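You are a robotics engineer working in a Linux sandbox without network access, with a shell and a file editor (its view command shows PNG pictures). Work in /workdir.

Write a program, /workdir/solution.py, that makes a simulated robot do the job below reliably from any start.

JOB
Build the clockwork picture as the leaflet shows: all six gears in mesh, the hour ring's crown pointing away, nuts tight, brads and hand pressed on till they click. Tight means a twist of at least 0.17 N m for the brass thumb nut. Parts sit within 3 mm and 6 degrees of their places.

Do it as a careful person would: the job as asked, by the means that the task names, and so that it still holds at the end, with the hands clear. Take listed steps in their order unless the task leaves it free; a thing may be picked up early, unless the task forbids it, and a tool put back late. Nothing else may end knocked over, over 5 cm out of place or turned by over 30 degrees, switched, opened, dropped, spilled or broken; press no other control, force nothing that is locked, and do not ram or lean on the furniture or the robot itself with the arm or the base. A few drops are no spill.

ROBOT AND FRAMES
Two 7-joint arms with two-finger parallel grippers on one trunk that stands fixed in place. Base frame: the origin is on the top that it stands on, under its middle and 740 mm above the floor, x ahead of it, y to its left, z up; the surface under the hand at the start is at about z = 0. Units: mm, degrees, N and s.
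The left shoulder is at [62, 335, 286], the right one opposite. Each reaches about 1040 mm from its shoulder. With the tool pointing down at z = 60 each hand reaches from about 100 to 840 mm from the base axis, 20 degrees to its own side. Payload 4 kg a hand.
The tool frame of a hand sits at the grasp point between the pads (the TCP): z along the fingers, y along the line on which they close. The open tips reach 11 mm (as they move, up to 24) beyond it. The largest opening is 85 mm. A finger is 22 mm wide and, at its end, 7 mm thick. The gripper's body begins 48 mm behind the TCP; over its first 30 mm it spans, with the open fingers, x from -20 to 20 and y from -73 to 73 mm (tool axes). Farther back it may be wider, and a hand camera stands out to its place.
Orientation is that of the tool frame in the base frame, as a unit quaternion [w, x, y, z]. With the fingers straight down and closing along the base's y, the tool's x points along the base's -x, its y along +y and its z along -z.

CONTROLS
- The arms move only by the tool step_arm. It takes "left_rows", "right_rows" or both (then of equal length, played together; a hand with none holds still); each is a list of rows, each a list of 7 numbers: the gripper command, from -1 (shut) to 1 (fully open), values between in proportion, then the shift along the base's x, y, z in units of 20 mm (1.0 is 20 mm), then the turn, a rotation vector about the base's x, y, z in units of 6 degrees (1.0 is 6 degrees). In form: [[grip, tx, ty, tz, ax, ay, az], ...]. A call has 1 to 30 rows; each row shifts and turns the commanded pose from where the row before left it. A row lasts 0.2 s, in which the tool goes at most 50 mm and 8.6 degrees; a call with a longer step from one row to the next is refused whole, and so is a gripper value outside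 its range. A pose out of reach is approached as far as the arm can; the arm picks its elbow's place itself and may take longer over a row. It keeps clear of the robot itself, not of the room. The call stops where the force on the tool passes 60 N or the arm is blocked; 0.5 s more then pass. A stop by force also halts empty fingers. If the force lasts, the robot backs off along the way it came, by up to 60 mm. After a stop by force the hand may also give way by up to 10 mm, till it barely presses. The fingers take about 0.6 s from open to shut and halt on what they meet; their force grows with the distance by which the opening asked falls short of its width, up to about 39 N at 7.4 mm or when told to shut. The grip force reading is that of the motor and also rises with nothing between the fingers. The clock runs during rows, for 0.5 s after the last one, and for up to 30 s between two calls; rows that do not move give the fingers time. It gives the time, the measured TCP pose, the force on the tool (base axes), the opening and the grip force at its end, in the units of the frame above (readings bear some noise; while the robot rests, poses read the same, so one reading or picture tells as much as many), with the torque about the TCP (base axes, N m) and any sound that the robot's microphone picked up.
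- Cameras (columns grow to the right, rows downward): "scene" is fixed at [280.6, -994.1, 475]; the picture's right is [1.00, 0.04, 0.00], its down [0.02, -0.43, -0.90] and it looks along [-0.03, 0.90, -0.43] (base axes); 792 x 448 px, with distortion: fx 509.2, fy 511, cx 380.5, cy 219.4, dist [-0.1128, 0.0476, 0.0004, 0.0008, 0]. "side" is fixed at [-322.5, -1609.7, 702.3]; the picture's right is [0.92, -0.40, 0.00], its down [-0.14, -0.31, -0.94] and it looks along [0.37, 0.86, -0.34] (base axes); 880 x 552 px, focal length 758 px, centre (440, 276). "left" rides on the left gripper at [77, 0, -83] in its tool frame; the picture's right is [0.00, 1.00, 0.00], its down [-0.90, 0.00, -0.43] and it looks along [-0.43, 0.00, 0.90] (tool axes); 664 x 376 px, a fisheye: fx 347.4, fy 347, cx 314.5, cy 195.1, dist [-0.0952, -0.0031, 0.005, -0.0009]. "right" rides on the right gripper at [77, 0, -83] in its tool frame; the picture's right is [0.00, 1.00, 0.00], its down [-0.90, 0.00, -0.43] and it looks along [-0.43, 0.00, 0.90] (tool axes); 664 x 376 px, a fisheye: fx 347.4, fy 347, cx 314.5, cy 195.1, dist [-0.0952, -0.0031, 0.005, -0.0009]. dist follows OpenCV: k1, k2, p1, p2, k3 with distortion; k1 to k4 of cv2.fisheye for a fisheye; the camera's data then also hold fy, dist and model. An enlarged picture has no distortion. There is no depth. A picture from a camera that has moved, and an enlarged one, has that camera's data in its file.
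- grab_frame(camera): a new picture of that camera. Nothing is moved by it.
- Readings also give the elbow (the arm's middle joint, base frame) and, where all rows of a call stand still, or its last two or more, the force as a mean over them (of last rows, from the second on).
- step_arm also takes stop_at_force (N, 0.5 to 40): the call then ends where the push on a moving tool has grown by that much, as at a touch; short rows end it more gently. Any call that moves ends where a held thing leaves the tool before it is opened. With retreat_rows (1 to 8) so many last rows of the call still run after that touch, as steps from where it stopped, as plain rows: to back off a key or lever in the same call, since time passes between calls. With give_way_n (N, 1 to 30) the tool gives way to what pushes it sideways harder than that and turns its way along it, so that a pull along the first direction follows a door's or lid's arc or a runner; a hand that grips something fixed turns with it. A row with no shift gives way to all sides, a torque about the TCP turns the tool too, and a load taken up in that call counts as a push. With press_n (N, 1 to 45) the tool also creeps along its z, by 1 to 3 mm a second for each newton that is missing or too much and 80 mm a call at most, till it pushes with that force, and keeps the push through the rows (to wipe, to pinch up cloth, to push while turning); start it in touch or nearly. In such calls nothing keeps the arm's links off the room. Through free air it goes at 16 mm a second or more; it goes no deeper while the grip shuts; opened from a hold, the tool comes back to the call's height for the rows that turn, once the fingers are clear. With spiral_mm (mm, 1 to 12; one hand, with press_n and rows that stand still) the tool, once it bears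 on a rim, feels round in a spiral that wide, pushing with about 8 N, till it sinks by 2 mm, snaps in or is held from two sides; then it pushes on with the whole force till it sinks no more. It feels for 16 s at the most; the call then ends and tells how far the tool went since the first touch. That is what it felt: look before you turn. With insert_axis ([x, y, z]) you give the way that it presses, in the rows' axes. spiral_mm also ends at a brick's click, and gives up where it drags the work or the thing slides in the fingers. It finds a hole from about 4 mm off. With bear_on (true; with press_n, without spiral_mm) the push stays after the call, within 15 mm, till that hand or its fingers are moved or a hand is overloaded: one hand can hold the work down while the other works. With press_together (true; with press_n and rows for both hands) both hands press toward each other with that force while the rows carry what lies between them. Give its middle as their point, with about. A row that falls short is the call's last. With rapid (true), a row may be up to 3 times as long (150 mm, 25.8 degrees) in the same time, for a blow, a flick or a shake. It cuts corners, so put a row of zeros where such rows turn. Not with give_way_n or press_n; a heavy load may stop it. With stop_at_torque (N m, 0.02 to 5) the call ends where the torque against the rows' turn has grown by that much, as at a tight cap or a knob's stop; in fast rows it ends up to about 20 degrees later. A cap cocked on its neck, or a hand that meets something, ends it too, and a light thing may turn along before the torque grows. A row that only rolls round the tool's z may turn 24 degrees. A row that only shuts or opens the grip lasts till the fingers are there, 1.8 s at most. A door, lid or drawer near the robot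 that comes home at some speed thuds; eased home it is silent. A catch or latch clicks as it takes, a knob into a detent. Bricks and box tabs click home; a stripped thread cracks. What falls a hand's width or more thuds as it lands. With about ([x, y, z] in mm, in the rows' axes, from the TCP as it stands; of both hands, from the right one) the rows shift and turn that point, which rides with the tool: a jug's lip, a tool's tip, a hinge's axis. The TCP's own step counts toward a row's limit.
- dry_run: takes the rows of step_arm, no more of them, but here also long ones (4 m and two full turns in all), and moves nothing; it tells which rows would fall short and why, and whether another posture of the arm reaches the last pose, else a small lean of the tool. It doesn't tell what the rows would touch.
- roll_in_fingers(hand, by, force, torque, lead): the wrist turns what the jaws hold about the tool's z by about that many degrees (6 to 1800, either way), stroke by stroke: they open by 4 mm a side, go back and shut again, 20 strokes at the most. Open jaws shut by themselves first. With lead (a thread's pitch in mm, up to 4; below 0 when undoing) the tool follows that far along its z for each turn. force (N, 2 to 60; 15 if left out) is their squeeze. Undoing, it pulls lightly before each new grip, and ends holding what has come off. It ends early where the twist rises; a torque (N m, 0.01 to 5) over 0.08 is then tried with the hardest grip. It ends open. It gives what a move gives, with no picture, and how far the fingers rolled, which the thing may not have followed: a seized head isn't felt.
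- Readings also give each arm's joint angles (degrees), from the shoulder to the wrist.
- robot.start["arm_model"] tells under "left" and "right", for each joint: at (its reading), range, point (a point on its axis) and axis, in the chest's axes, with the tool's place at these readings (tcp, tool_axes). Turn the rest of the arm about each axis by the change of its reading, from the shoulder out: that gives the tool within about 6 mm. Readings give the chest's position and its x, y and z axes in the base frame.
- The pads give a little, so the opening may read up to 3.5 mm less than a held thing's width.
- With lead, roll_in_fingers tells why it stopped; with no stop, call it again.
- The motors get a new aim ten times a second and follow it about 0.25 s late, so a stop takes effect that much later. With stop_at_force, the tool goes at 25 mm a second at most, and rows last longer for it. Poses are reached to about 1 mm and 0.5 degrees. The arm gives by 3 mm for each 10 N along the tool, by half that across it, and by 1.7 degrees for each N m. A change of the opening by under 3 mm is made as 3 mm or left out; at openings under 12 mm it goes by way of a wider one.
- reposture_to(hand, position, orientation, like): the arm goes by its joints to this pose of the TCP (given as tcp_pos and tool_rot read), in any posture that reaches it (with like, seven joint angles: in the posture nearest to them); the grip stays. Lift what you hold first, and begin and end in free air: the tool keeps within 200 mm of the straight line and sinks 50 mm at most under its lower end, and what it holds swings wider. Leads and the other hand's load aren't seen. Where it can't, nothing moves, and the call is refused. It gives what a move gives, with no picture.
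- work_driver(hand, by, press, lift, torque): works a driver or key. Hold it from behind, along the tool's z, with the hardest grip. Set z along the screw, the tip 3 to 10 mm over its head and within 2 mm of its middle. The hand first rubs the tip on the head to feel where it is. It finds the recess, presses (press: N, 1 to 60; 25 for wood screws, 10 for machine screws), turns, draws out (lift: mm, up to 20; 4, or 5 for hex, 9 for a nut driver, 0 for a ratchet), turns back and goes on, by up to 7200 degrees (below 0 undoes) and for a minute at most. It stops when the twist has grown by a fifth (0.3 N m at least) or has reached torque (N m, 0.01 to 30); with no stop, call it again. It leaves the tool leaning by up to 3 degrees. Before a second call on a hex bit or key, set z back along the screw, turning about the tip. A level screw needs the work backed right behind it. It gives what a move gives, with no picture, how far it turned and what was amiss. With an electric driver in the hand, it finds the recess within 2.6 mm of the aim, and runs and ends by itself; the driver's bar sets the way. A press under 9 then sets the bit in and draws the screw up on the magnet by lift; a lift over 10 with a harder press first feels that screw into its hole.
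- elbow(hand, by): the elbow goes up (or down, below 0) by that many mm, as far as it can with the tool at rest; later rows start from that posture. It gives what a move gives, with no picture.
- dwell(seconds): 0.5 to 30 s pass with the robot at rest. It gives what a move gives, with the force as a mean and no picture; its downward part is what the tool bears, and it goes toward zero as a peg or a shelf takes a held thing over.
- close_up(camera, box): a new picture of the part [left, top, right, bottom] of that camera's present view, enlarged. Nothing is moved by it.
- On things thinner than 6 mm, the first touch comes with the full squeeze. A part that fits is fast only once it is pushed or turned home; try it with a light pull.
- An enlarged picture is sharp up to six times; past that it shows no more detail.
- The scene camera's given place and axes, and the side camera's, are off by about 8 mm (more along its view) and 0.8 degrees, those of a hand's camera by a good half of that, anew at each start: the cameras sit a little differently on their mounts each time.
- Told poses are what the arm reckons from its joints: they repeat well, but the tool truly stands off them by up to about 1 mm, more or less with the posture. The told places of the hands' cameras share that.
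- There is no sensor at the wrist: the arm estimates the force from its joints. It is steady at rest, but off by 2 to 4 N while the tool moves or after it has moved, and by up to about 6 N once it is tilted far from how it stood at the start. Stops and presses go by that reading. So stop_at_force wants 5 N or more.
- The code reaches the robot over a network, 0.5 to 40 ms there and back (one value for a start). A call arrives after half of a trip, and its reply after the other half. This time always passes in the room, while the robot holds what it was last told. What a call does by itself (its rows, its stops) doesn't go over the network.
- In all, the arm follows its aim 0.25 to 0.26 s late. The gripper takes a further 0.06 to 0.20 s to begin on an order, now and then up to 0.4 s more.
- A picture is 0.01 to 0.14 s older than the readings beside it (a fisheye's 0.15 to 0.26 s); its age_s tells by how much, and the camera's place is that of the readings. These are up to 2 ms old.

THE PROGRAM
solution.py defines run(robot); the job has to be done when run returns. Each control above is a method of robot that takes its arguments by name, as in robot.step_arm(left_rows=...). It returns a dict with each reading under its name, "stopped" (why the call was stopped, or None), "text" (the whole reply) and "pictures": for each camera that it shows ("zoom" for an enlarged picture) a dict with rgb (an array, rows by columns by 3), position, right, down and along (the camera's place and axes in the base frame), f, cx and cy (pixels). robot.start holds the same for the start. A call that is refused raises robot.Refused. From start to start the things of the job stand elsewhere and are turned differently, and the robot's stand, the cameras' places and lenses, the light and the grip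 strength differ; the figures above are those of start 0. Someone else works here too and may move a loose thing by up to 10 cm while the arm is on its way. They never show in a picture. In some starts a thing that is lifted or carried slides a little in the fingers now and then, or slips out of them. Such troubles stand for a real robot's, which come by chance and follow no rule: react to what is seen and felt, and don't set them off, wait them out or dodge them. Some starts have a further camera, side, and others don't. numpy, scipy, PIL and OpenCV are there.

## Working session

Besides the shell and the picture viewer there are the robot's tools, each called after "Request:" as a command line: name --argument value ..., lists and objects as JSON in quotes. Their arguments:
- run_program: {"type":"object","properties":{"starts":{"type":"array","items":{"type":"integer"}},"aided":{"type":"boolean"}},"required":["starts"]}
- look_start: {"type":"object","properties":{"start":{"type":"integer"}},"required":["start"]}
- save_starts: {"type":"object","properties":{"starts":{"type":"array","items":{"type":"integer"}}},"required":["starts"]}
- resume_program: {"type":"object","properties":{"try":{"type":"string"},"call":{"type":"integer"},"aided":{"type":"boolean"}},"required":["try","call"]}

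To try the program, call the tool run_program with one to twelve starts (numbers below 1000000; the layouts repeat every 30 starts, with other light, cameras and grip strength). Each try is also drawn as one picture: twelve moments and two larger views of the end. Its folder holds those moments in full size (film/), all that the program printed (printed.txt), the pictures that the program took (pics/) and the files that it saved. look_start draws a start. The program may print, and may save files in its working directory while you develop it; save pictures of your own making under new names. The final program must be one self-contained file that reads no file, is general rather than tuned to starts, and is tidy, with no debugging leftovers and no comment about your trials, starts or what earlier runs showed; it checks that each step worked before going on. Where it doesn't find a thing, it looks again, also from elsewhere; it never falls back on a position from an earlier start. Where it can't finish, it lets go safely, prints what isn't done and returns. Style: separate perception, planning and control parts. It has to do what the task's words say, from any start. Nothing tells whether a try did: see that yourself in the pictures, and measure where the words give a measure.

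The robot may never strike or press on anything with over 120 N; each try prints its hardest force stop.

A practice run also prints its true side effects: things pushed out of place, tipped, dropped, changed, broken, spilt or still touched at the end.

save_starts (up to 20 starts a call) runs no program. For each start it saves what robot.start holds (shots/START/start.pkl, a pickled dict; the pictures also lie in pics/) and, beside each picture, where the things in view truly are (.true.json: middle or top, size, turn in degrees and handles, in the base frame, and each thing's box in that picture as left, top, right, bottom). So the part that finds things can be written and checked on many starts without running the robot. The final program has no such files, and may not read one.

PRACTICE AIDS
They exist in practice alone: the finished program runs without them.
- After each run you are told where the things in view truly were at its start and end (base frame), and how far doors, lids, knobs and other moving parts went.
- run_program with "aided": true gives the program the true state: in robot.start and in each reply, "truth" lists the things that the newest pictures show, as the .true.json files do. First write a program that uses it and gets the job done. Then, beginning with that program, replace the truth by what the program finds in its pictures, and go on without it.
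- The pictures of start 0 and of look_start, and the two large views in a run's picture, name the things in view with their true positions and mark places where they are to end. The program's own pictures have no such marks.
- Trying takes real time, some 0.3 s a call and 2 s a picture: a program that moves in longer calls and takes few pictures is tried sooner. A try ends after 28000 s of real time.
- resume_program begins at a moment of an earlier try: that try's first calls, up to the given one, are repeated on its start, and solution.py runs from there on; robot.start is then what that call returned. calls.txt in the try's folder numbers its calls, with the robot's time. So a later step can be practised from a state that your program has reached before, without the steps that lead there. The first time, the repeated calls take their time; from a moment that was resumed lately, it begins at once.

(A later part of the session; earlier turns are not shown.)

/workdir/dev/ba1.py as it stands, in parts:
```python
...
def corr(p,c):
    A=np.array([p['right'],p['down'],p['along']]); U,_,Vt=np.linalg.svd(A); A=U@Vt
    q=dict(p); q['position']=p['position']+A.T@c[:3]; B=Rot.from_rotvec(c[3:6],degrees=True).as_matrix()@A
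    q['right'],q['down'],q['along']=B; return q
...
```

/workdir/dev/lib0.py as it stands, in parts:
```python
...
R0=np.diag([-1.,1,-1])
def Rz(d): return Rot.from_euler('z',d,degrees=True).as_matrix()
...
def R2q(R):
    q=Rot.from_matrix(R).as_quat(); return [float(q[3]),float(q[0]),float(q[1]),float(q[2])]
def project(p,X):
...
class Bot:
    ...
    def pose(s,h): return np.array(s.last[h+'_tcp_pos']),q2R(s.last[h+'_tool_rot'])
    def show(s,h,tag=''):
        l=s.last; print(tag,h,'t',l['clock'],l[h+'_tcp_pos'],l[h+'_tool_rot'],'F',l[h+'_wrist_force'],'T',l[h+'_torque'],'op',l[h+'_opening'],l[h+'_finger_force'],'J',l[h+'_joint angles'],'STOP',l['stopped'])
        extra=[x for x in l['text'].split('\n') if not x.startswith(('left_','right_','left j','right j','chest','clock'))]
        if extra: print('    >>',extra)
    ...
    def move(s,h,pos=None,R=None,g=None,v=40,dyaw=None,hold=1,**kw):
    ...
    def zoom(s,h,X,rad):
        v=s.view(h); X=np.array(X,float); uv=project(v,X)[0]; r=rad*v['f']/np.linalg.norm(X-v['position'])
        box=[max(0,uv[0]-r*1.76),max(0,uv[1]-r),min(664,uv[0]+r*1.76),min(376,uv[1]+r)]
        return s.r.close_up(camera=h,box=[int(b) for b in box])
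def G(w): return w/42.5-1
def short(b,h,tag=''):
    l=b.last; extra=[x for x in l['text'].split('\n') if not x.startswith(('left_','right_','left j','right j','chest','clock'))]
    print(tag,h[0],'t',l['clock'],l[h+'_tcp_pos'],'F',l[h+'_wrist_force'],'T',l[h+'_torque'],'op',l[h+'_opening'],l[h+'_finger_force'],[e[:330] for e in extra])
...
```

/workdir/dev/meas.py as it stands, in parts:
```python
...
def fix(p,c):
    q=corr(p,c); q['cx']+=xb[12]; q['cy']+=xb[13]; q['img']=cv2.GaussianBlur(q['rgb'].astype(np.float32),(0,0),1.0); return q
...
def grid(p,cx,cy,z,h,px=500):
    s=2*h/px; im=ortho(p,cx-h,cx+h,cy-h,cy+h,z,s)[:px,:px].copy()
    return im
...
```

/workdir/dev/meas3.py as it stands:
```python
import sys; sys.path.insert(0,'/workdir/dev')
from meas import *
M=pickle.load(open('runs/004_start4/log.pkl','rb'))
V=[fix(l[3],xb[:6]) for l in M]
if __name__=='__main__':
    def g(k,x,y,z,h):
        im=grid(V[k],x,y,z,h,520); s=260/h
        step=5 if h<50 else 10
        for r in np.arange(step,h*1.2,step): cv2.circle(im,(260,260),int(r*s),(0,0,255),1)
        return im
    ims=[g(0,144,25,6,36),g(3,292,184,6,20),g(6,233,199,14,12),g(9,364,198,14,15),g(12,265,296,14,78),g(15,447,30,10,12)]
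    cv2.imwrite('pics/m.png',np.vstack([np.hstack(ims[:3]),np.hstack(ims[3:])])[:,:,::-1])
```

Request:
run_program --starts '[4]' --aided true

```text
start 4: the program crashed; ended at 94 s after 86 calls; force stops 0; side effects: gc pillar1 is still touched; picture: runs/006_start4/film.png
truly, at the start (base frame, mm): largest brass gear middle [144.0, 25.0, 14.0], turned -136.0 degrees; large pewter gear middle [128.0, -456.0, 7.0], turned -116.0 degrees; smallest copper gear middle [292.0, 184.0, 7.0], turned -169.0 degrees; medium brass gear middle [121.0, -136.0, 7.0], turned -94.0 degrees; small pewter gear middle [316.0, -327.0, 7.0], turned 108.0 degrees; broad copper gear middle [311.0, -218.0, 7.0], turned -31.0 degrees; copper spacer middle [233.0, 199.0, 7.0], turned 161.0 degrees; copper spacer middle [400.0, 352.0, 7.0], turned -95.0 degrees; hour ring middle [265.0, 302.0, 12.0], turned 0.0 degrees; enamel brad middle [300.0, -389.0, 6.0], turned -167.0 degrees; enamel brad middle [164.0, -55.0, 6.0], turned -39.0 degrees; enamel brad middle [460.0, -170.0, 6.0], turned 146.0 degrees; enamel brad middle [447.0, 30.0, 6.0], turned -123.0 degrees; enamel brad middle [169.0, 369.0, 6.0], turned 131.0 degrees; brass thumb nut middle [318.0, 486.0, 7.0], turned 3.0 degrees; brass thumb nut middle [364.0, 198.0, 7.0], turned 39.0 degrees
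truly, at the end (base frame, mm): largest brass gear middle [315.0, 73.0, 34.0], turned -96.0 degrees; large pewter gear middle [128.0, -456.0, 7.0], turned -116.0 degrees; smallest copper gear middle [292.0, -9.0, 27.0], turned -169.0 degrees; medium brass gear middle [121.0, -136.0, 7.0], turned -94.0 degrees; small pewter gear middle [316.0, -327.0, 7.0], turned 108.0 degrees; broad copper gear middle [311.0, -218.0, 7.0], turned -31.0 degrees; copper spacer middle [233.0, 199.0, 7.0], turned 161.0 degrees; copper spacer middle [368.0, 72.0, 59.0], turned -125.0 degrees; hour ring middle [265.0, 302.0, 12.0], turned 0.0 degrees; enamel brad middle [300.0, -389.0, 6.0], turned -167.0 degrees; enamel brad middle [164.0, -55.0, 6.0], turned -39.0 degrees; enamel brad middle [460.0, -170.0, 6.0], turned 146.0 degrees; enamel brad middle [292.0, -9.0, 41.0], turned -106.0 degrees; enamel brad middle [169.0, 369.0, 6.0], turned 131.0 degrees; brass thumb nut middle [318.0, 486.0, 7.0], turned 3.0 degrees; brass thumb nut middle [364.0, 198.0, 7.0], turned 39.0 degrees
mmanded pose now lies on the row's line, as far along as the tool got"]
press 10 l t 68.7 [292.2, -8.9, 61.9] F [-0.1, 2.5, 10.8] T [0.07, 0.13, 0.04] op 15.6 40.7 []
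press 20 l t 70.4 [292.3, -9.0, 61.8] F [-1.4, 4.5, 19.9] T [0.11, 0.15, 0.04] op 15.6 40.5 []
press 30 l t 72.1 [292.1, -9.8, 57.2] F [-5.3, 7.1, 30.5] T [0.14, 0.14, 0.08] op 15.6 41.1 []
press 40 l t 73.9 [292.1, -10.1, 56.2] F [-6.5, 9.1, 39.1] T [0.16, 0.15, 0.08] op 15.6 41.0 []
left l t 77.5 [291.9, -9.8, 86.1] F [-0.7, -0.6, -2.1] T [-0.06, -0.01, -0.05] op 26.5 0.0 []
  settle l t 83.2 [399.8, 351.5, 28.3] F [0.5, 0.4, -0.3] T [-0.24, 0.08, -0.11] op 31.6 0.0 []
  settle l t 84.1 [400.0, 352.5, 27.3] F [-0.4, -1.1, 0.0] T [-0.01, 0.01, -0.07] op 31.6 0.0 []
  settle l t 85.1 [400.0, 352.4, 27.2] F [-0.8, -1.3, -0.2] T [0.04, -0.01, -0.14] op 31.6 0.2 []
spacer grip l t 86.3 [400.0, 352.5, 27.2] F [-0.8, -1.5, -0.1] T [0.06, 0.0, -0.13] op 14.8 40.5 []
spacer lift l t 87.5 [399.6, 351.7, 105.2] F [-0.6, 0.0, -1.5] T [-0.05, -0.11, -0.13] op 14.8 41.1 []
  settle l t 91.7 [367.8, 72.7, 81.5] F [-1.0, -0.9, -1.6] T [0.2, -0.04, 0.05] op 14.8 40.2 []
  settle l t 92.6 [367.6, 71.6, 80.5] F [-1.5, -1.1, -1.5] T [0.15, -0.14, 0.01] op 14.8 40.8 []
  settle l t 93.5 [367.8, 72.2, 79.5] F [-0.7, -0.9, -0.9] T [0.1, -0.08, 0.01] op 14.8 40.7 []
Traceback (most recent call last):
  File "solution.py", line 29, in run
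    pick('spacer',[399.8,352],15,3,90,18); place('spacer',[367.7,72.1],50,18+6,60,3,18); leave(15)
                                           ~~~~~^^^^^^^^^^^^^^^^^^^^^^^^^^^^^^^^^^^^^^^
  File "solution.py", line 18, in place
    b.step(h,[[-1,0,0,-0.05,0,0,0]]*n,stop_at_force=F); short(b,h,tag+' down, want z %.1f'%(zend+o)); inhand(tag+' down',rad)
    ~~~~~~^^^^^^^^^^^^^^^^^^^^^^^^^^^^^^^^^^^^^^^^^^^^
  File "/workdir/dev/lib0.py", line 35, in step
    s.last=s.r.step_arm(**{h+'_rows':[[float(v) for v in r] for r in rows]},**kw); return s.last
           ~~~~~~~~~~~~^^^^^^^^^^^^^^^^^^^^^^^^^^^^^^^^^^^^^^^^^^^^^^^^^^^^^^^^^^
Refused: the rows must be a list of 1 to 30 entries
```

```bash
cd /workdir; grep -v "^left\|^right\|^chest" runs/006_start4/printed.txt | cut -c1-520 | head -70;  python3 -c "
import cv2,numpy as np,pickle
L=pickle.load(open('runs/006_start4/log.pkl','rb'))
print([(i,l[0]) for i,l in enumerate(L)])
def m(idx,n,s,name):
    ims=[cv2.resize(L[i][3]['rgb'],(s,s),interpolation=cv2.INTER_AREA) for i in idx]
    cv2.imwrite(name,np.vstack([np.hstack(ims[i:i+n]) for i in range(0,len(ims),n)])[:,:,::-1])
m([1,2,4,7,9,12,14,15,18,20,23,25,26,27,29],5,320,'pics/m.png')
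"
```

```text
  settle l t 9.8 [144.5, 24.2, 32.6] F [0.3, -0.3, -1.7] T [-0.05, -0.17, -0.06] op 32.8 0.0 []
  settle l t 10.8 [144.4, 24.9, 32.7] F [0.6, -1.1, -0.7] T [0.08, -0.11, -0.04] op 32.8 0.0 []
  settle l t 11.7 [144.4, 25.0, 32.6] F [0.7, -0.6, -0.4] T [-0.01, -0.09, -0.07] op 32.8 0.0 []
g1 grip l t 12.7 [143.8, 24.4, 32.8] F [-0.3, -0.7, -0.3] T [-0.11, -0.1, -0.06] op 14.8 41.2 []
g1 lift l t 13.9 [144.0, 25.5, 105.5] F [0.3, -0.6, -3.0] T [0.17, 0.0, 0.08] op 14.8 40.7 []
  settle l t 17.6 [314.8, 71.8, 75.2] F [-1.2, -1.3, -1.1] T [0.12, -0.34, -0.1] op 14.8 40.3 []
  settle l t 18.6 [314.6, 72.1, 73.7] F [-1.2, -1.1, -1.2] T [0.08, -0.32, -0.09] op 14.8 41.0 []
  settle l t 19.5 [314.6, 72.3, 74.9] F [-1.3, -0.3, -2.7] T [-0.05, -0.34, -0.09] op 14.8 41.1 []
g1 down, want z 52.5 l t 25.6 [314.9, 71.8, 52.5] F [0.0, -1.2, -0.5] T [0.18, 0.1, -0.05] op 14.8 40.9 ["stopped in row 25 (left hand): the force on the tool changed by as much as was asked; the commanded pose now lies on the row's line, as far along as the tool got"]
  settle l t 32.7 [292.3, 183.2, 31.6] F [-0.4, -0.6, -0.8] T [-0.03, 0.06, 0.01] op 32.4 0.0 []
  settle l t 33.6 [291.0, 183.1, 31.7] F [0.3, -0.6, -1.3] T [0.01, 0.1, 0.04] op 32.4 0.0 []
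  settle l t 34.5 [291.1, 184.2, 31.6] F [0.8, -1.3, -1.1] T [0.11, 0.11, 0.03] op 32.4 0.1 []
g3 grip l t 35.7 [291.2, 184.2, 31.9] F [-0.1, -1.3, -0.7] T [0.08, 0.03, -0.07] op 16.0 39.9 []
g3 lift l t 36.9 [292.2, 183.6, 104.6] F [-0.4, -0.9, -0.2] T [0.0, -0.1, -0.25] op 16.0 40.7 []
  settle l t 40.5 [291.5, -8.9, 75.5] F [1.0, -1.3, -0.4] T [0.19, 0.13, 0.06] op 16.0 41.0 []
g3 down, want z 51.5 l t 46.5 [292.0, -8.9, 51.6] F [-1.5, -1.2, 7.4] T [0.41, 0.02, -0.01] op 16.0 40.8 []
  settle l t 54.6 [447.8, 29.1, 26.3] F [-0.9, 0.1, -1.3] T [-0.03, -0.12, -0.13] op 31.6 0.1 []
  settle l t 55.5 [448.0, 30.3, 26.2] F [-0.7, 0.1, -1.5] T [0.02, -0.1, -0.11] op 31.6 0.0 []
  settle l t 56.5 [446.9, 30.3, 26.2] F [-0.2, 0.4, -1.0] T [0.02, -0.05, -0.08] op 31.6 0.0 []
brad grip l t 57.5 [446.7, 29.9, 26.5] F [0.2, 0.3, -0.6] T [0.04, -0.02, -0.09] op 15.6 40.8 []
brad lift l t 58.7 [447.2, 29.7, 104.9] F [-0.6, -2.3, -1.1] T [0.11, -0.09, -0.09] op 15.6 40.1 []
  settle l t 62.3 [292.3, -9.1, 70.0] F [0.6, -0.9, -0.5] T [0.07, 0.13, 0.0] op 15.6 41.1 []
  settle l t 63.2 [290.7, -9.2, 70.4] F [0.7, -1.1, 0.4] T [0.13, 0.13, -0.02] op 15.6 40.6 []
  settle l t 64.1 [292.0, -9.5, 69.7] F [-0.2, -1.2, -0.5] T [0.12, 0.01, -0.08] op 15.6 41.3 []
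brad down, want z 60.0 l t 66.9 [292.2, -8.9, 62.1] F [-0.1, 0.1, 0.1] T [0.0, 0.1, 0.04] op 15.6 40.9 ["stopped in row 11 (left hand): the force on the tool changed by as much as was asked; the commanded pose now lies on the row's line, as far along as the tool got"]
press 10 l t 68.7 [292.2, -8.9, 61.9] F [-0.1, 2.5, 10.8] T [0.07, 0.13, 0.04] op 15.6 40.7 []
press 20 l t 70.4 [292.3, -9.0, 61.8] F [-1.4, 4.5, 19.9] T [0.11, 0.15, 0.04] op 15.6 40.5 []
press 30 l t 72.1 [292.1, -9.8, 57.2] F [-5.3, 7.1, 30.5] T [0.14, 0.14, 0.08] op 15.6 41.1 []
press 40 l t 73.9 [292.1, -10.1, 56.2] F [-6.5, 9.1, 39.1] T [0.16, 0.15, 0.08] op 15.6 41.0 []
  settle l t 83.2 [399.8, 351.5, 28.3] F [0.5, 0.4, -0.3] T [-0.24, 0.08, -0.11] op 31.6 0.0 []
  settle l t 84.1 [400.0, 352.5, 27.3] F [-0.4, -1.1, 0.0] T [-0.01, 0.01, -0.07] op 31.6 0.0 []
  settle l t 85.1 [400.0, 352.4, 27.2] F [-0.8, -1.3, -0.2] T [0.04, -0.01, -0.14] op 31.6 0.2 []
spacer grip l t 86.3 [400.0, 352.5, 27.2] F [-0.8, -1.5, -0.1] T [0.06, 0.0, -0.13] op 14.8 40.5 []
spacer lift l t 87.5 [399.6, 351.7, 105.2] F [-0.6, 0.0, -1.5] T [-0.05, -0.11, -0.13] op 14.8 41.1 []
  settle l t 91.7 [367.8, 72.7, 81.5] F [-1.0, -0.9, -1.6] T [0.2, -0.04, 0.05] op 14.8 40.2 []
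  settle l t 92.6 [367.6, 71.6, 80.5] F [-1.5, -1.1, -1.5] T [0.15, -0.14, 0.01] op 14.8 40.8 []
  settle l t 93.5 [367.8, 72.2, 79.5] F [-0.7, -0.9, -0.9] T [0.1, -0.08, 0.01] op 14.8 40.7 []
Traceback (most recent call last):
  File "solution.py", line 29, in run
    pick('spacer',[399.8,352],15,3,90,18); place('spacer',[367.7,72.1],50,18+6,60,3,18); leave(15)
                                           ~~~~~^^^^^^^^^^^^^^^^^^^^^^^^^^^^^^^^^^^^^^^
  File "solution.py", line 18, in place
    b.step(h,[[-1,0,0,-0.05,0,0,0]]*n,stop_at_force=F); short(b,h,tag+' down, want z %.1f'%(zend+o)); inhand(tag+' down',rad)
    ~~~~~~^^^^^^^^^^^^^^^^^^^^^^^^^^^^^^^^^^^^^^^^^^^^
  File "/workdir/dev/lib0.py", line 35, in step
    s.last=s.r.step_arm(**{h+'_rows':[[float(v) for v in r] for r in rows]},**kw); return s.last
           ~~~~~~~~~~~~^^^^^^^^^^^^^^^^^^^^^^^^^^^^^^^^^^^^^^^^^^^^^^^^^^^^^^^^^^
Refused: the rows must be a list of 1 to 30 entriesTraceback (most recent call last):
  File "<string>", line 3, in <module>
    L=pickle.load(open('runs/006_start4/log.pkl','rb'))
                  ~~~~^^^^^^^^^^^^^^^^^^^^^^^^^^^^^^^^
FileNotFoundError: [Errno 2] No such file or directory: 'runs/006_start4/log.pkl'
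```

View /workdir/pics/m.png

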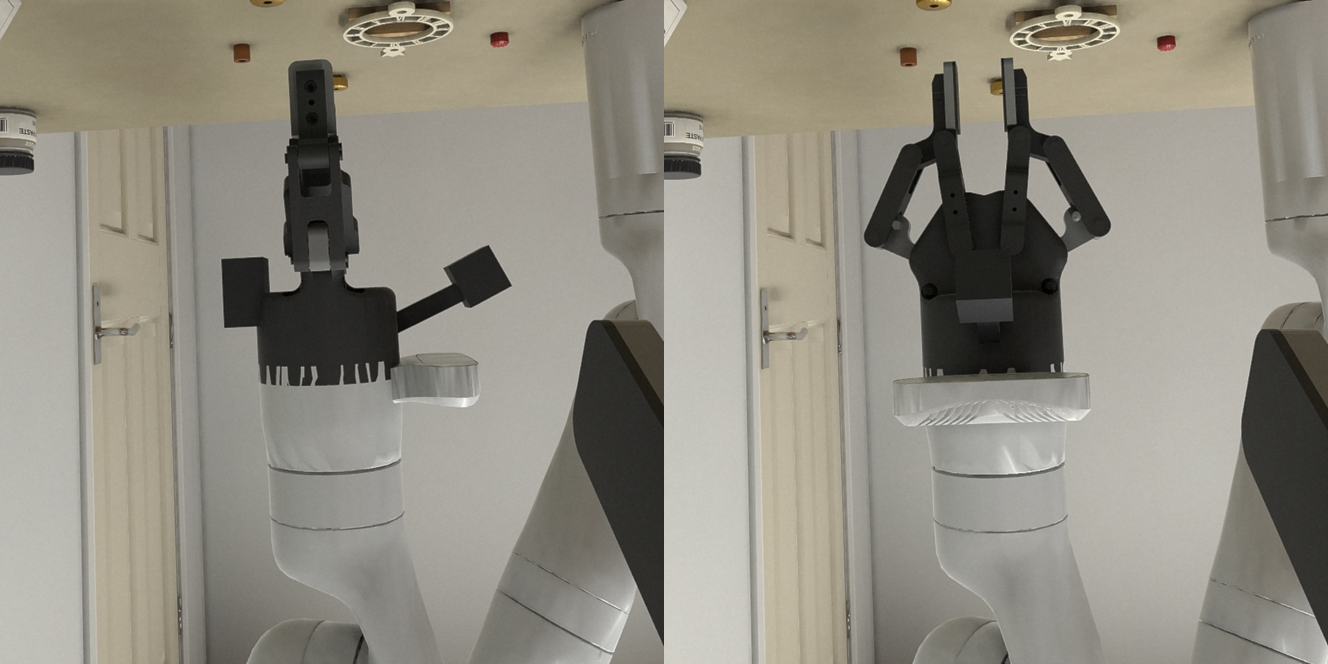

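```bash
cd /workdir; cat > dev/mont.py <<'EOF'
import sys,cv2,numpy as np,glob
def mont(files,n,s,name='pics/m.png'):
    ims=[]
    for f in files:
        im=cv2.imread(f); k=s/im.shape[1]; im=cv2.resize(im,(s,int(im.shape[0]*k)),interpolation=cv2.INTER_AREA)
        c=np.zeros((s,s,3),np.uint8); c[:im.shape[0]]=im[:s]; cv2.putText(c,f.split('/')[-1][:-4],(3,14),0,0.45,(255,255,0),1); ims.append(c)
    while len(ims)%n: ims.append(np.zeros_like(ims[0]))
    cv2.imwrite(name,np.vstack([np.hstack(ims[i:i+n]) for i in range(0,len(ims),n)]))
if __name__=='__main__':
    run=glob.glob('runs/%s_*'%sys.argv[1] if '_' not in sys.argv[1] else 'runs/'+sys.argv[1])[0]; n=int(sys.argv[2]); s=int(sys.argv[3])
    files=[]
    for a in sys.argv[4:]:
        files+=sorted(glob.glob(run+'/pics/%s_*.png'%a.zfill(3))) if a.isdigit() else sorted(glob.glob(run+'/'+a))
    mont(files,n,s)
EOF
ls runs/006_start4/pics | grep png | tr '\n' ' '; python3 dev/mont.py 006 5 300 'pics/*zoom.png'
```

```text
000_left.png 000_right.png 000_scene.png 000_side.png 011_zoom.png 013_zoom.png 021_zoom.png 022_left.png 025_zoom.png 035_zoom.png 037_zoom.png 043_zoom.png 044_left.png 047_zoom.png 057_zoom.png 059_zoom.png 068_zoom.png 069_left.png 071_zoom.png 077_zoom.png 088_zoom.png 090_zoom.png 099_zoom.png 100_left.png 
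```

View /workdir/pics/m.png

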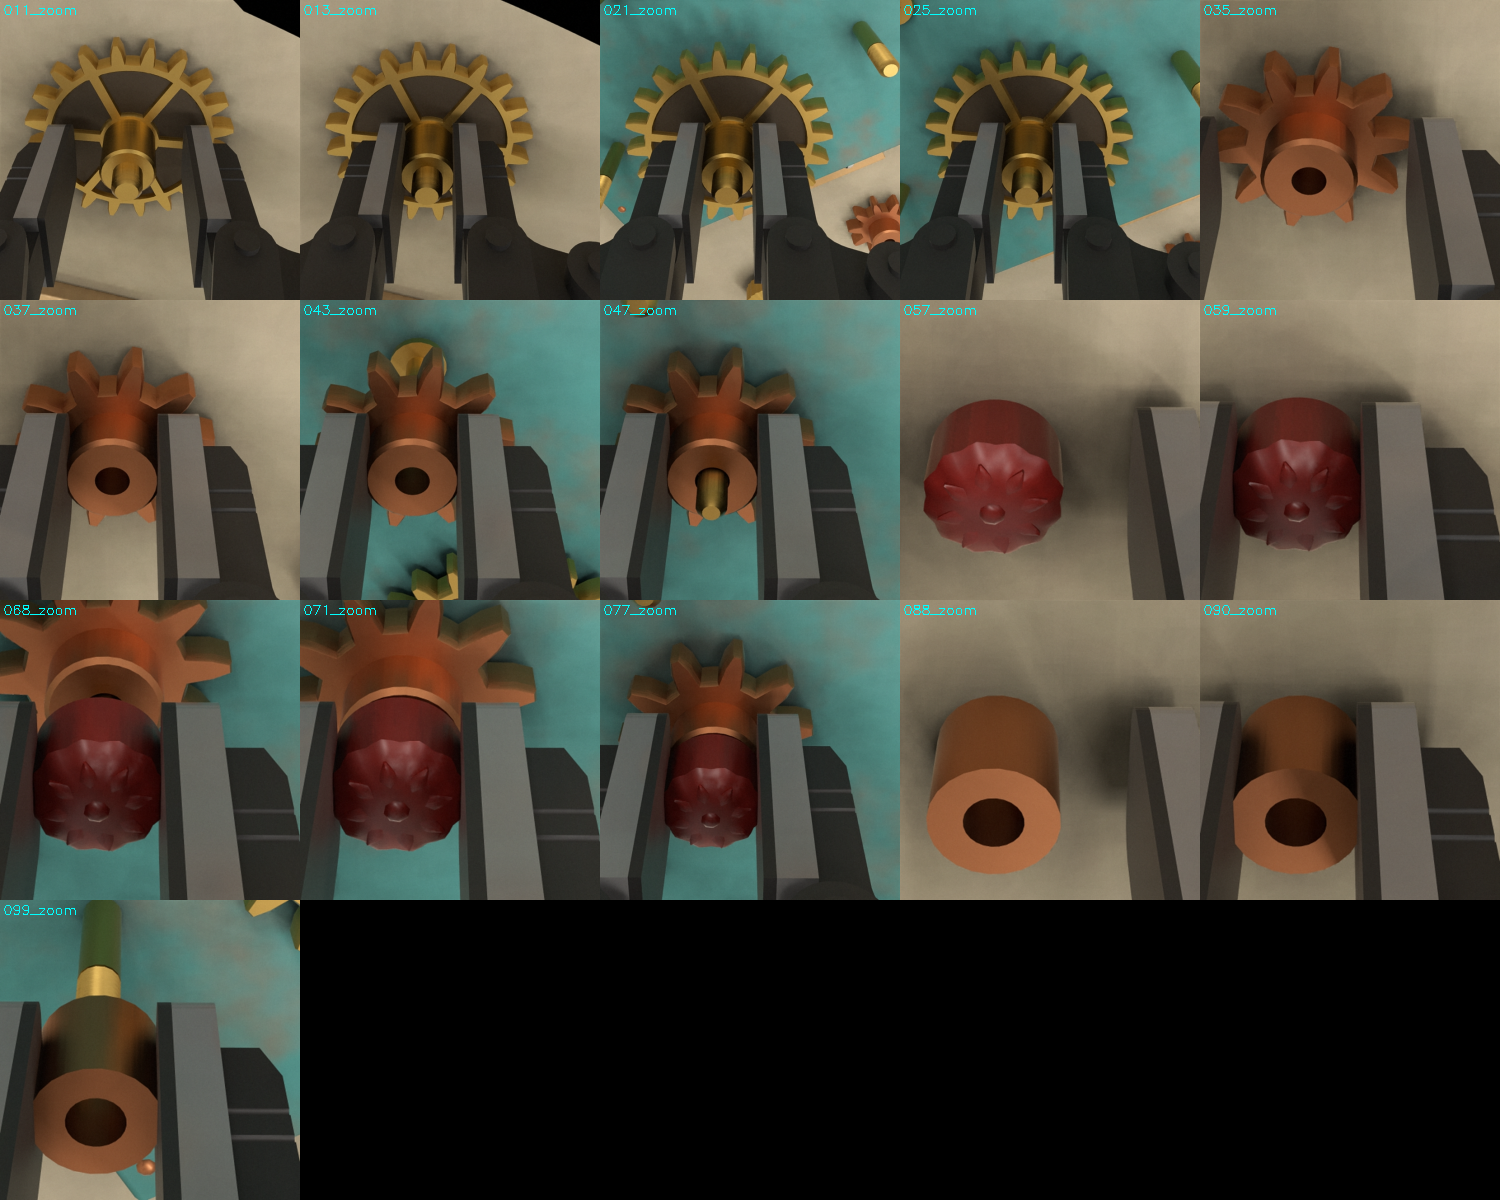

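```bash
cd /workdir; sed -n 52,68p runs/006_start4/calls.txt; cat > solution.py <<'EOF'
import sys,os; sys.path.insert(0,'/workdir/dev')
from lib0 import *
import pickle
def run(robot):
    print(robot.start.keys())
    b=Bot(robot); h='left'; b.g[h]=-1
    b.cam[h]=dict(position=np.array([77.2,-1.1,-81.7]),right=np.array([0,1.,0]),down=np.array([-.903,0,-.429]),along=np.array([-.429,0,.903]),f=347.,cx=314.5,cy=195.1)
    short(b,h,'start')
    b.move(h,g=G(26),hold=3); short(b,h,'open')
    R=b.pose(h)[1]
    b.move(h,[291.5,-9,100]); b.zoom(h,[291.5,-9,38],12)
    b.move(h,[291.5,-9,76],g=-1,hold=4); short(b,h,'shut')
    b.step(h,[[-1,0,0,-0.03,0,0,0]]*20,stop_at_force=5); short(b,h,'touch')
    for F in (8,15,20,25,30,35,40,45):
        b.step(h,[[-1,0,0,0,0,0,0]]*6,press_n=F); short(b,h,'press %d'%F); print([k for k in b.last if not k.startswith(('left_','right_'))], [t['centre'] for t in b.last.get('truth',[]) if 'brad' in t['name'] and t['centre'][2]>20])
    b.move(h,[291.5,-9,100],g=G(26)); b.zoom(h,[291.5,-9,38],12)
    # tracking
    for step in (0.3,1,3,10,30):
        P=b.pose(h)[0]; c=np.zeros(3); E=[]
        for k in range(7):
            d=np.random.randn(3); d*=step/np.linalg.norm(d); 
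            if c[2]+d[2]<0: d[2]*=-1
            c+=d
            b.step(h,[[G(26),*(d/20),0,0,0]]+[[G(26),0,0,0,0,0,0]]*(k%2*3)); E.append(b.pose(h)[0]-P-c)
        print(step,np.round(E,1).tolist())
    for k in range(4):
        b.step(h,[[G(26),0,0,0,0,0,0]]*3); print(b.pose(h)[0])
EOF
```

```text
52 58.7 s step_arm
53 60.4 s step_arm
54 61.3 s step_arm
55 62.3 s step_arm
56 63.2 s step_arm
57 64.1 s step_arm
58 64.2 s close_up
59 64.2 s grab_frame
60 66.9 s step_arm
61 66.9 s close_up
62 68.7 s step_arm
63 70.4 s step_arm
64 72.1 s step_arm
65 73.9 s step_arm
66 73.9 s close_up
67 76.3 s step_arm
68 77.5 s step_arm
```

Request:
resume_program --try "006_start4" --call 60 --aided true

```text
start 4: the program ran to its end; ended at 128 s after 54 calls; force stops 0; side effects: none; picture: runs/007_start4/film.png
truly, at the start (base frame, mm): largest brass gear middle [144.0, 25.0, 14.0], turned -136.0 degrees; large pewter gear middle [128.0, -456.0, 7.0], turned -116.0 degrees; smallest copper gear middle [292.0, 184.0, 7.0], turned -169.0 degrees; medium brass gear middle [121.0, -136.0, 7.0], turned -94.0 degrees; small pewter gear middle [316.0, -327.0, 7.0], turned 108.0 degrees; broad copper gear middle [311.0, -218.0, 7.0], turned -31.0 degrees; copper spacer middle [233.0, 199.0, 7.0], turned 161.0 degrees; copper spacer middle [400.0, 352.0, 7.0], turned -95.0 degrees; hour ring middle [265.0, 302.0, 12.0], turned 0.0 degrees; enamel brad middle [300.0, -389.0, 6.0], turned -167.0 degrees; enamel brad middle [164.0, -55.0, 6.0], turned -39.0 degrees; enamel brad middle [460.0, -170.0, 6.0], turned 146.0 degrees; enamel brad middle [447.0, 30.0, 6.0], turned -123.0 degrees; enamel brad middle [169.0, 369.0, 6.0], turned 131.0 degrees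; brass thumb nut middle [318.0, 486.0, 7.0], turned 3.0 degrees; brass thumb nut middle [364.0, 198.0, 7.0], turned 39.0 degrees
truly, at the end (base frame, mm): largest brass gear middle [316.0, 72.0, 34.0], turned -96.0 degrees; large pewter gear middle [128.0, -456.0, 7.0], turned -116.0 degrees; smallest copper gear middle [292.0, -9.0, 27.0], turned -169.0 degrees; medium brass gear middle [121.0, -136.0, 7.0], turned -94.0 degrees; small pewter gear middle [316.0, -327.0, 7.0], turned 108.0 degrees; broad copper gear middle [311.0, -218.0, 7.0], turned -31.0 degrees; copper spacer middle [233.0, 199.0, 7.0], turned 161.0 degrees; copper spacer middle [400.0, 352.0, 7.0], turned -95.0 degrees; hour ring middle [265.0, 302.0, 12.0], turned 0.0 degrees; enamel brad middle [300.0, -389.0, 6.0], turned -167.0 degrees; enamel brad middle [164.0, -55.0, 6.0], turned -39.0 degrees; enamel brad middle [460.0, -170.0, 6.0], turned 146.0 degrees; enamel brad middle [292.0, -9.0, 40.0], turned -108.0 degrees; enamel brad middle [169.0, 369.0, 6.0], turned 131.0 degrees; brass thumb nut middle [318.0, 486.0, 7.0], turned 3.0 degrees; brass thumb nut middle [364.0, 198.0, 7.0], turned 39.0 degrees
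 l t 77.2 [292.5, -8.8, 70.0] F [-1.4, 0.9, 15.0] T [0.37, -0.08, 0.01] op 0.0 30.7 []
['stopped', 'text', 'clock', "left joints allow a turn about the tool's z of", 'chest position', 'chest axes', 'truth', 'pictures'] [[292.0, -9.0, 41.0]]
press 20 l t 79.0 [292.5, -8.8, 69.7] F [-2.1, 2.2, 21.1] T [0.42, -0.03, 0.01] op 0.0 31.0 []
['stopped', 'text', 'clock', "left joints allow a turn about the tool's z of", 'chest position', 'chest axes', 'truth', 'pictures'] [[292.0, -9.0, 41.0]]
press 25 l t 80.7 [292.5, -9.0, 68.7] F [-3.1, 3.9, 25.3] T [0.36, -0.06, 0.0] op 0.0 30.4 ['heard: snap']
['stopped', 'text', 'clock', "left joints allow a turn about the tool's z of", 'chest position', 'chest axes', 'heard', 'truth', 'pictures'] [[292.0, -9.0, 40.0]]
press 30 l t 82.4 [292.6, -9.0, 68.7] F [-3.8, 4.8, 29.7] T [0.39, -0.04, 0.01] op 0.0 31.2 []
['stopped', 'text', 'clock', "left joints allow a turn about the tool's z of", 'chest position', 'chest axes', 'truth', 'pictures'] [[292.0, -9.0, 40.0]]
press 35 l t 84.2 [292.7, -9.1, 68.6] F [-4.8, 6.5, 36.5] T [0.41, -0.01, 0.02] op 0.0 31.0 []
['stopped', 'text', 'clock', "left joints allow a turn about the tool's z of", 'chest position', 'chest axes', 'truth', 'pictures'] [[292.0, -9.0, 40.0]]
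press 40 l t 85.9 [292.8, -9.2, 68.6] F [-5.4, 7.4, 41.0] T [0.45, 0.0, 0.02] op 0.0 31.0 []
['stopped', 'text', 'clock', "left joints allow a turn about the tool's z of", 'chest position', 'chest axes', 'truth', 'pictures'] [[292.0, -9.0, 40.0]]
press 45 l t 87.6 [292.9, -9.3, 68.6] F [-6.1, 8.4, 45.5] T [0.47, 0.01, 0.04] op 0.0 31.3 []
['stopped', 'text', 'clock', "left joints allow a turn about the tool's z of", 'chest position', 'chest axes', 'truth', 'pictures'] [[293.0, -9.0, 40.0]]
0.3 [[0.3, -0.4, 0.2], [0.2, -0.5, -0.1], [0.3, -0.3, -0.1], [0.3, -0.5, 0.1], [0.4, -0.3, 0.0], [0.1, -0.1, -0.1], [0.3, -0.4, 0.7]]
1 [[-0.5, -0.3, -0.9], [-0.3, -0.0, -0.3], [-0.1, 0.3, -1.0], [-0.5, 0.1, -0.3], [-0.0, -0.0, 0.2], [0.4, 0.3, -0.1], [-0.5, 0.3, -0.4]]
3 [[0.4, -0.5, 0.4], [0.2, -0.2, 0.5], [-0.3, -0.3, 0.1], [-0.1, -0.6, 0.3], [0.3, -0.9, 0.3], [-0.0, -0.4, 0.1], [0.8, -0.8, -0.0]]
10 [[-0.2, 0.3, 0.4], [-0.8, 0.4, 0.0], [-1.1, 0.6, -0.0], [-1.0, 0.3, 0.3], [-0.2, 0.5, 0.0], [-0.2, 0.9, 0.1], [-0.0, 0.2, -0.4]]
30 [[-0.8, 0.3, 0.8], [-0.2, 0.2, 0.3], [-0.6, 0.4, 0.1], [-0.3, 0.3, 0.1], [-0.8, 0.7, -0.1], [-0.1, 0.2, 0.8], [-0.6, 0.1, 0.1]]
[241.1 -41.8 111.3]
[241.1 -41.8 111.2]
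[241.1 -41.8 111.3]
[241.1 -41.8 111.3]
```

```bash
cd /workdir; python3 - <<'EOF'
import sys; sys.path.insert(0,'/workdir/dev')
from meas3 import *
# rough right camera mount from the two gears (truth), then the hand
def f(x):
    r=[]
    for k,uv,X in ((18,(200,201),(311,-218,14)),(19,(207,186),(311,-218,14)),(22,(204,191),(316,-327,14)),(23,(202,204),(316,-327,14))):
        r+=list(project(corr(M[k][3],np.r_[x,0,0,0]),X)[0]-np.array(uv)*1.66)
    return r
s=least_squares(f,np.zeros(3)); print(s.x,s.fun)
W=[fix(M[k][3],np.r_[s.x,0,0,0]) for k in (24,25,26)]
print([onz(W[0],np.array(uv)*1.66,z) for uv,z in (((134,168),11),((206,282),2))])
def g(p,x,y,z,h):
    im=grid(p,x,y,z,h,600); s=300/h
    for r in np.arange(-h,h,5): 
        cv2.line(im,(int(300+r*s),0),(int(300+r*s),600),(0,0,255),1); cv2.line(im,(0,int(300+r*s)),(600,int(300+r*s)),(0,0,255),1)
    return im
cv2.imwrite('pics/m.png',np.hstack([g(W[0],215,-210,2,30),g(W[1],215,-210,11,30)])[:,:,::-1])
EOF
```

```text
[-0.856  4.185 -8.371] [ 2.869  3.812 -5.403  4.739 -0.435 -3.986  2.646 -3.044]
[array([[ 231.096, -224.317,   11.   ]]), array([[ 212.96 , -191.808,    2.   ]])]
```

View /workdir/pics/m.png

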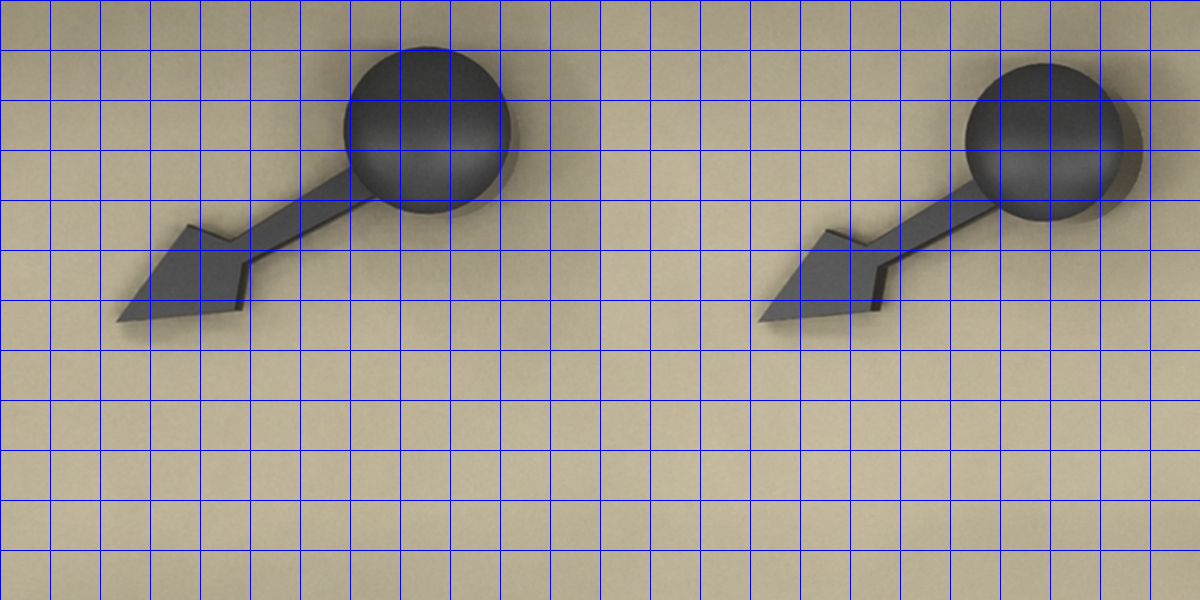

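```bash
cd /workdir; cat > solution.py <<'EOF'
import sys,os; sys.path.insert(0,'/workdir/dev')
from lib0 import *
import pickle
def run(robot):
    b=Bot(robot)
    for h in ('left','right'): b.cam[h]=dict(position=np.array([77.2,-1.1,-81.7]),right=np.array([0,1.,0]),down=np.array([-.903,0,-.429]),along=np.array([-.429,0,.903]),f=347.,cx=314.5,cy=195.1)
    h='left'; b.g[h]=-1
    def inhand(rad,off=(0,0,20)):
        P,R=b.pose(h); b.zoom(h,P+R@off,rad/1.76)
    def pick(tag,xy,w,tip,yaw,rad):
        R=Rz(yaw)@R0; z=tip+24.5
        b.move(h,[*b.pose(h)[0][:2],105]); b.move(h,[*xy,105],R,g=G(w+16)); b.move(h,[*xy,z],R); short(b,h,tag+' at')
        b.move(h,g=-1,hold=0); short(b,h,tag+' grip')
        b.move(h,[*xy,105],R); inhand(rad)
    def place(tag,xy,ztop,zend,yaw,tip,rad,F=10):
        R=Rz(yaw)@R0; o=tip+24.5
        b.move(h,[*xy,105],R); b.move(h,[*xy,ztop+2+o],R); short(b,h,tag+' over')
        n=int(ztop+2-zend+3)
        b.step(h,[[-1,0,0,-0.05,0,0,0]]*min(n,30),stop_at_force=F); short(b,h,tag+' down, want z %.1f'%(zend+o))
        if b.pose(h)[0][2]>ztop+o-2.5:
            b.step(h,[[-1,0,0,0,0,0,0]]*3,press_n=10,spiral_mm=4); short(b,h,'spiral')
        inhand(rad)
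    def leave(w):
        b.move(h,g=G(w+10),hold=3); b.move(h,[*b.pose(h)[0][:2],110]); short(b,h,'left')
    b.step(h,[[-1,0,0,-0.07,0,0,0]]*28,stop_at_force=10); short(b,h,'spacer'); leave(15)
    b.move(h,[380,300,160])
    h='right'
    b.last=robot.reposture_to(hand=h,position=[330,-100,200],orientation=R2q(Rz(-90)@R0),like=[40,20,0,100,0,60,50]); b.show(h)
    b.move(h,[300,100,150])
    pick('spacer',[232.5,198.6],15,3,-90,18); place('spacer',[261.7,72.2],50,24,-120,3,18); leave(15)
    h='left'; b.move(h,[380,560,250],dyaw=60); h='right'
    pick('ring',[227.6,294.6],15,7,-90,90); place('ring',[314.7,72.1+36.9],50,32,-179.9,-2,90); leave(15)
    b.move(h,[330,-100,150],Rz(-120)@R0)
    h='left'; b.move(h,[380,300,160],Rz(60)@R0)
    pick('nut',[363.5,198.2],25,3,60,22); place('nut',[367.7,72.1],50,44,60,3,22,F=6)
    for i in range(5):
        b.last=robot.roll_in_fingers(hand=h,by=720,lead=1.5,torque=0.25); short(b,h,'roll'); print({k:v for k,v in b.last.items() if not k.startswith(('left_','right_','text','truth','chest'))}); inhand(30)
    leave(25); b.move(h,[380,300,160])
    h='right'
    pick('hand',[230.8,-224.4+0],16,3,-120,50)
EOF
sed -i '$d' solution.py
```

```text
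(no output)
```

Request:
resume_program --try "006_start4" --call 86 --aided true

```text
refused: call: 1 to 85 in that try
```

```bash
cd /workdir; cut -c1-600 runs/008_start4/printed.txt | head -30; python3 dev/mont.py 008 4 380 'pics/*zoom.png'
```

```text
cut: runs/008_start4/printed.txt: No such file or directory
Traceback (most recent call last):
  File "/workdir/dev/mont.py", line 10, in <module>
    run=glob.glob('runs/%s_*'%sys.argv[1] if '_' not in sys.argv[1] else 'runs/'+sys.argv[1])[0]; n=int(sys.argv[2]); s=int(sys.argv[3])
        ~~~~~~~~~~~~~~~~~~~~~~~~~~~~~~~~~~~~~~~~~~~~~~~~~~~~~~~~~~~~~~~~~~~~~~~~~~~~~~~~~~~~~^^^
IndexError: list index out of range
```

View /workdir/pics/m.png

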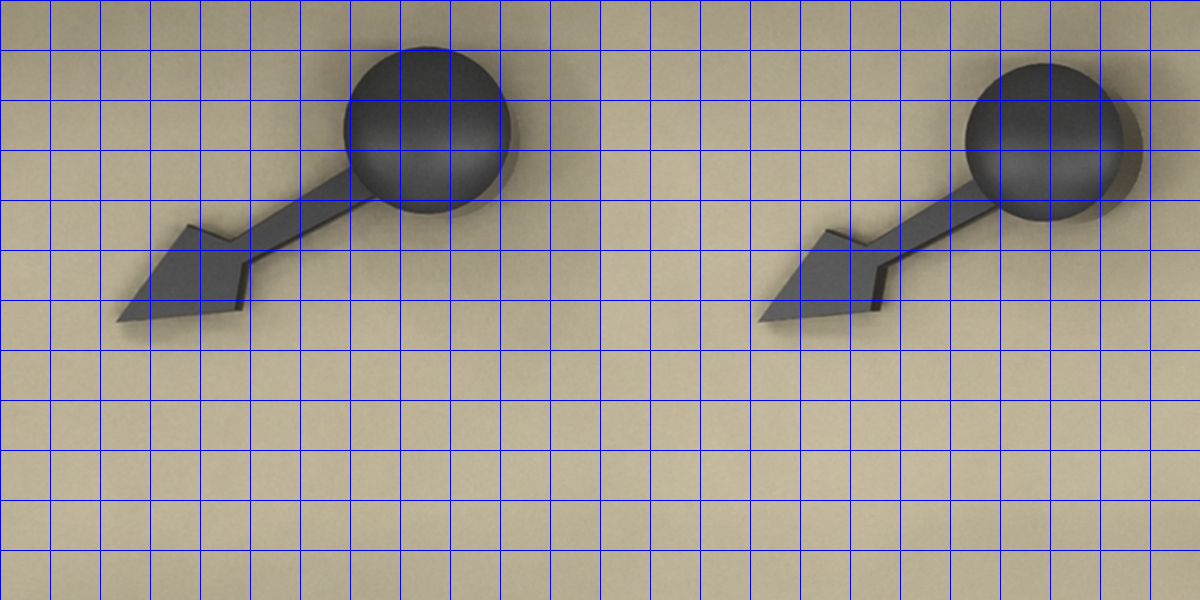

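Request:
resume_program --try "006_start4" --call 85 --aided true

```text
start 4: the program ran to its end; ended at 201 s after 57 calls; force stops 0; side effects: none; picture: runs/008_start4/film.png
truly, at the start (base frame, mm): largest brass gear middle [144.0, 25.0, 14.0], turned -136.0 degrees; large pewter gear middle [128.0, -456.0, 7.0], turned -116.0 degrees; smallest copper gear middle [292.0, 184.0, 7.0], turned -169.0 degrees; medium brass gear middle [121.0, -136.0, 7.0], turned -94.0 degrees; small pewter gear middle [316.0, -327.0, 7.0], turned 108.0 degrees; broad copper gear middle [311.0, -218.0, 7.0], turned -31.0 degrees; copper spacer middle [233.0, 199.0, 7.0], turned 161.0 degrees; copper spacer middle [400.0, 352.0, 7.0], turned -95.0 degrees; hour ring middle [265.0, 302.0, 12.0], turned 0.0 degrees; enamel brad middle [300.0, -389.0, 6.0], turned -167.0 degrees; enamel brad middle [164.0, -55.0, 6.0], turned -39.0 degrees; enamel brad middle [460.0, -170.0, 6.0], turned 146.0 degrees; enamel brad middle [447.0, 30.0, 6.0], turned -123.0 degrees; enamel brad middle [169.0, 369.0, 6.0], turned 131.0 degrees; brass thumb nut middle [318.0, 486.0, 7.0], turned 3.0 degrees; brass thumb nut middle [364.0, 198.0, 7.0], turned 39.0 degrees
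truly, at the end (base frame, mm): largest brass gear middle [314.0, 72.0, 34.0], turned -96.0 degrees; large pewter gear middle [128.0, -456.0, 7.0], turned -116.0 degrees; smallest copper gear middle [292.0, -10.0, 27.0], turned -169.0 degrees; medium brass gear middle [121.0, -136.0, 7.0], turned -94.0 degrees; small pewter gear middle [316.0, -327.0, 7.0], turned 108.0 degrees; broad copper gear middle [311.0, -218.0, 7.0], turned -31.0 degrees; copper spacer middle [261.0, 72.0, 25.0], turned 132.0 degrees; copper spacer middle [367.0, 72.0, 25.0], turned -125.0 degrees; hour ring middle [321.0, 69.0, 43.0], turned -87.0 degrees; enamel brad middle [300.0, -389.0, 6.0], turned -167.0 degrees; enamel brad middle [164.0, -55.0, 6.0], turned -39.0 degrees; enamel brad middle [460.0, -170.0, 6.0], turned 146.0 degrees; enamel brad middle [291.0, -10.0, 41.0], turned -105.0 degrees; enamel brad middle [169.0, 369.0, 6.0], turned 131.0 degrees; brass thumb nut middle [318.0, 486.0, 7.0], turned 3.0 degrees; brass thumb nut middle [386.0, 56.0, 30.0], turned -173.0 degrees
[]
left r t 145.7 [313.9, 108.8, 108.1] F [1.8, 0.7, -0.5] T [-0.38, 0.27, 0.04] op 25.4 0.0 []
nut at l t 154.1 [364.2, 198.9, 27.4] F [1.0, -1.6, -0.5] T [0.17, 0.21, -0.03] op 41.0 0.0 []
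nut grip l t 155.3 [364.3, 198.9, 27.5] F [1.3, -1.6, -0.2] T [0.19, 0.21, -0.05] op 25.0 41.2 []
nut over l t 158.9 [367.7, 71.5, 81.6] F [-2.4, -2.9, 4.3] T [0.1, -0.35, -0.17] op 25.0 41.2 []
nut down, want z 71.5 l t 160.3 [367.8, 71.7, 81.7] F [-1.7, -2.6, 0.3] T [0.19, -0.38, -0.15] op 25.0 40.4 ["stopped in row 4 (left hand): the force on the tool changed by as much as was asked; the commanded pose now lies on the row's line, as far along as the tool got"]
spiral l t 167.2 [364.6, 68.6, 76.7] F [1.0, -0.4, -1.8] T [0.01, 0.19, -0.04] op 25.0 40.9 ['the left tool went since the first touch: [-3.2, -3.7, -5.1]', 'stopped in row 3 (left hand): it sank and bears again, or is held from two sides; the commanded pose is now the measured one']
roll l t 188.2 [364.3, 68.2, 73.7] F [-0.3, -1.7, 0.0] T [0.19, -0.07, -0.05] op 0.0 32.7 ['fingers rolled: 140.0', 'strokes: 2', 'stopped: the grip shut on nothing']
{'stopped': 'the grip shut on nothing', 'clock': 188.2, 'fingers rolled': 140.0, 'strokes': 2, 'pictures': {}}
roll l t 190.3 [364.3, 68.2, 73.7] F [-0.3, -1.7, -0.1] T [0.18, -0.07, -0.06] op 0.0 33.2 ['fingers rolled: 0.0', 'strokes: 0', 'stopped: the jaws are shut, and hold nothing']
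{'stopped': 'the jaws are shut, and hold nothing', 'clock': 190.3, 'fingers rolled': 0.0, 'strokes': 0, 'pictures': {}}
roll l t 192.3 [364.3, 68.2, 73.7] F [-0.2, -1.7, 0.0] T [0.19, -0.07, -0.06] op 0.0 33.2 ['fingers rolled: 0.0', 'strokes: 0', 'stopped: the jaws are shut, and hold nothing']
{'stopped': 'the jaws are shut, and hold nothing', 'clock': 192.3, 'fingers rolled': 0.0, 'strokes': 0, 'pictures': {}}
roll l t 194.4 [364.3, 68.2, 73.7] F [-0.2, -1.8, -0.1] T [0.19, -0.06, -0.05] op 0.0 33.3 ['fingers rolled: 0.0', 'strokes: 0', 'stopped: the jaws are shut, and hold nothing']
{'stopped': 'the jaws are shut, and hold nothing', 'clock': 194.4, 'fingers rolled': 0.0, 'strokes': 0, 'pictures': {}}
roll l t 196.5 [364.3, 68.2, 73.7] F [-0.3, -1.8, 0.0] T [0.2, -0.06, -0.06] op 0.0 32.7 ['fingers rolled: 0.0', 'strokes: 0', 'stopped: the jaws are shut, and hold nothing']
{'stopped': 'the jaws are shut, and hold nothing', 'clock': 196.5, 'fingers rolled': 0.0, 'strokes': 0, 'pictures': {}}
left l t 199.2 [363.7, 68.8, 110.0] F [0.4, -0.6, -0.8] T [0.07, 0.07, -0.02] op 34.7 0.0 []
```

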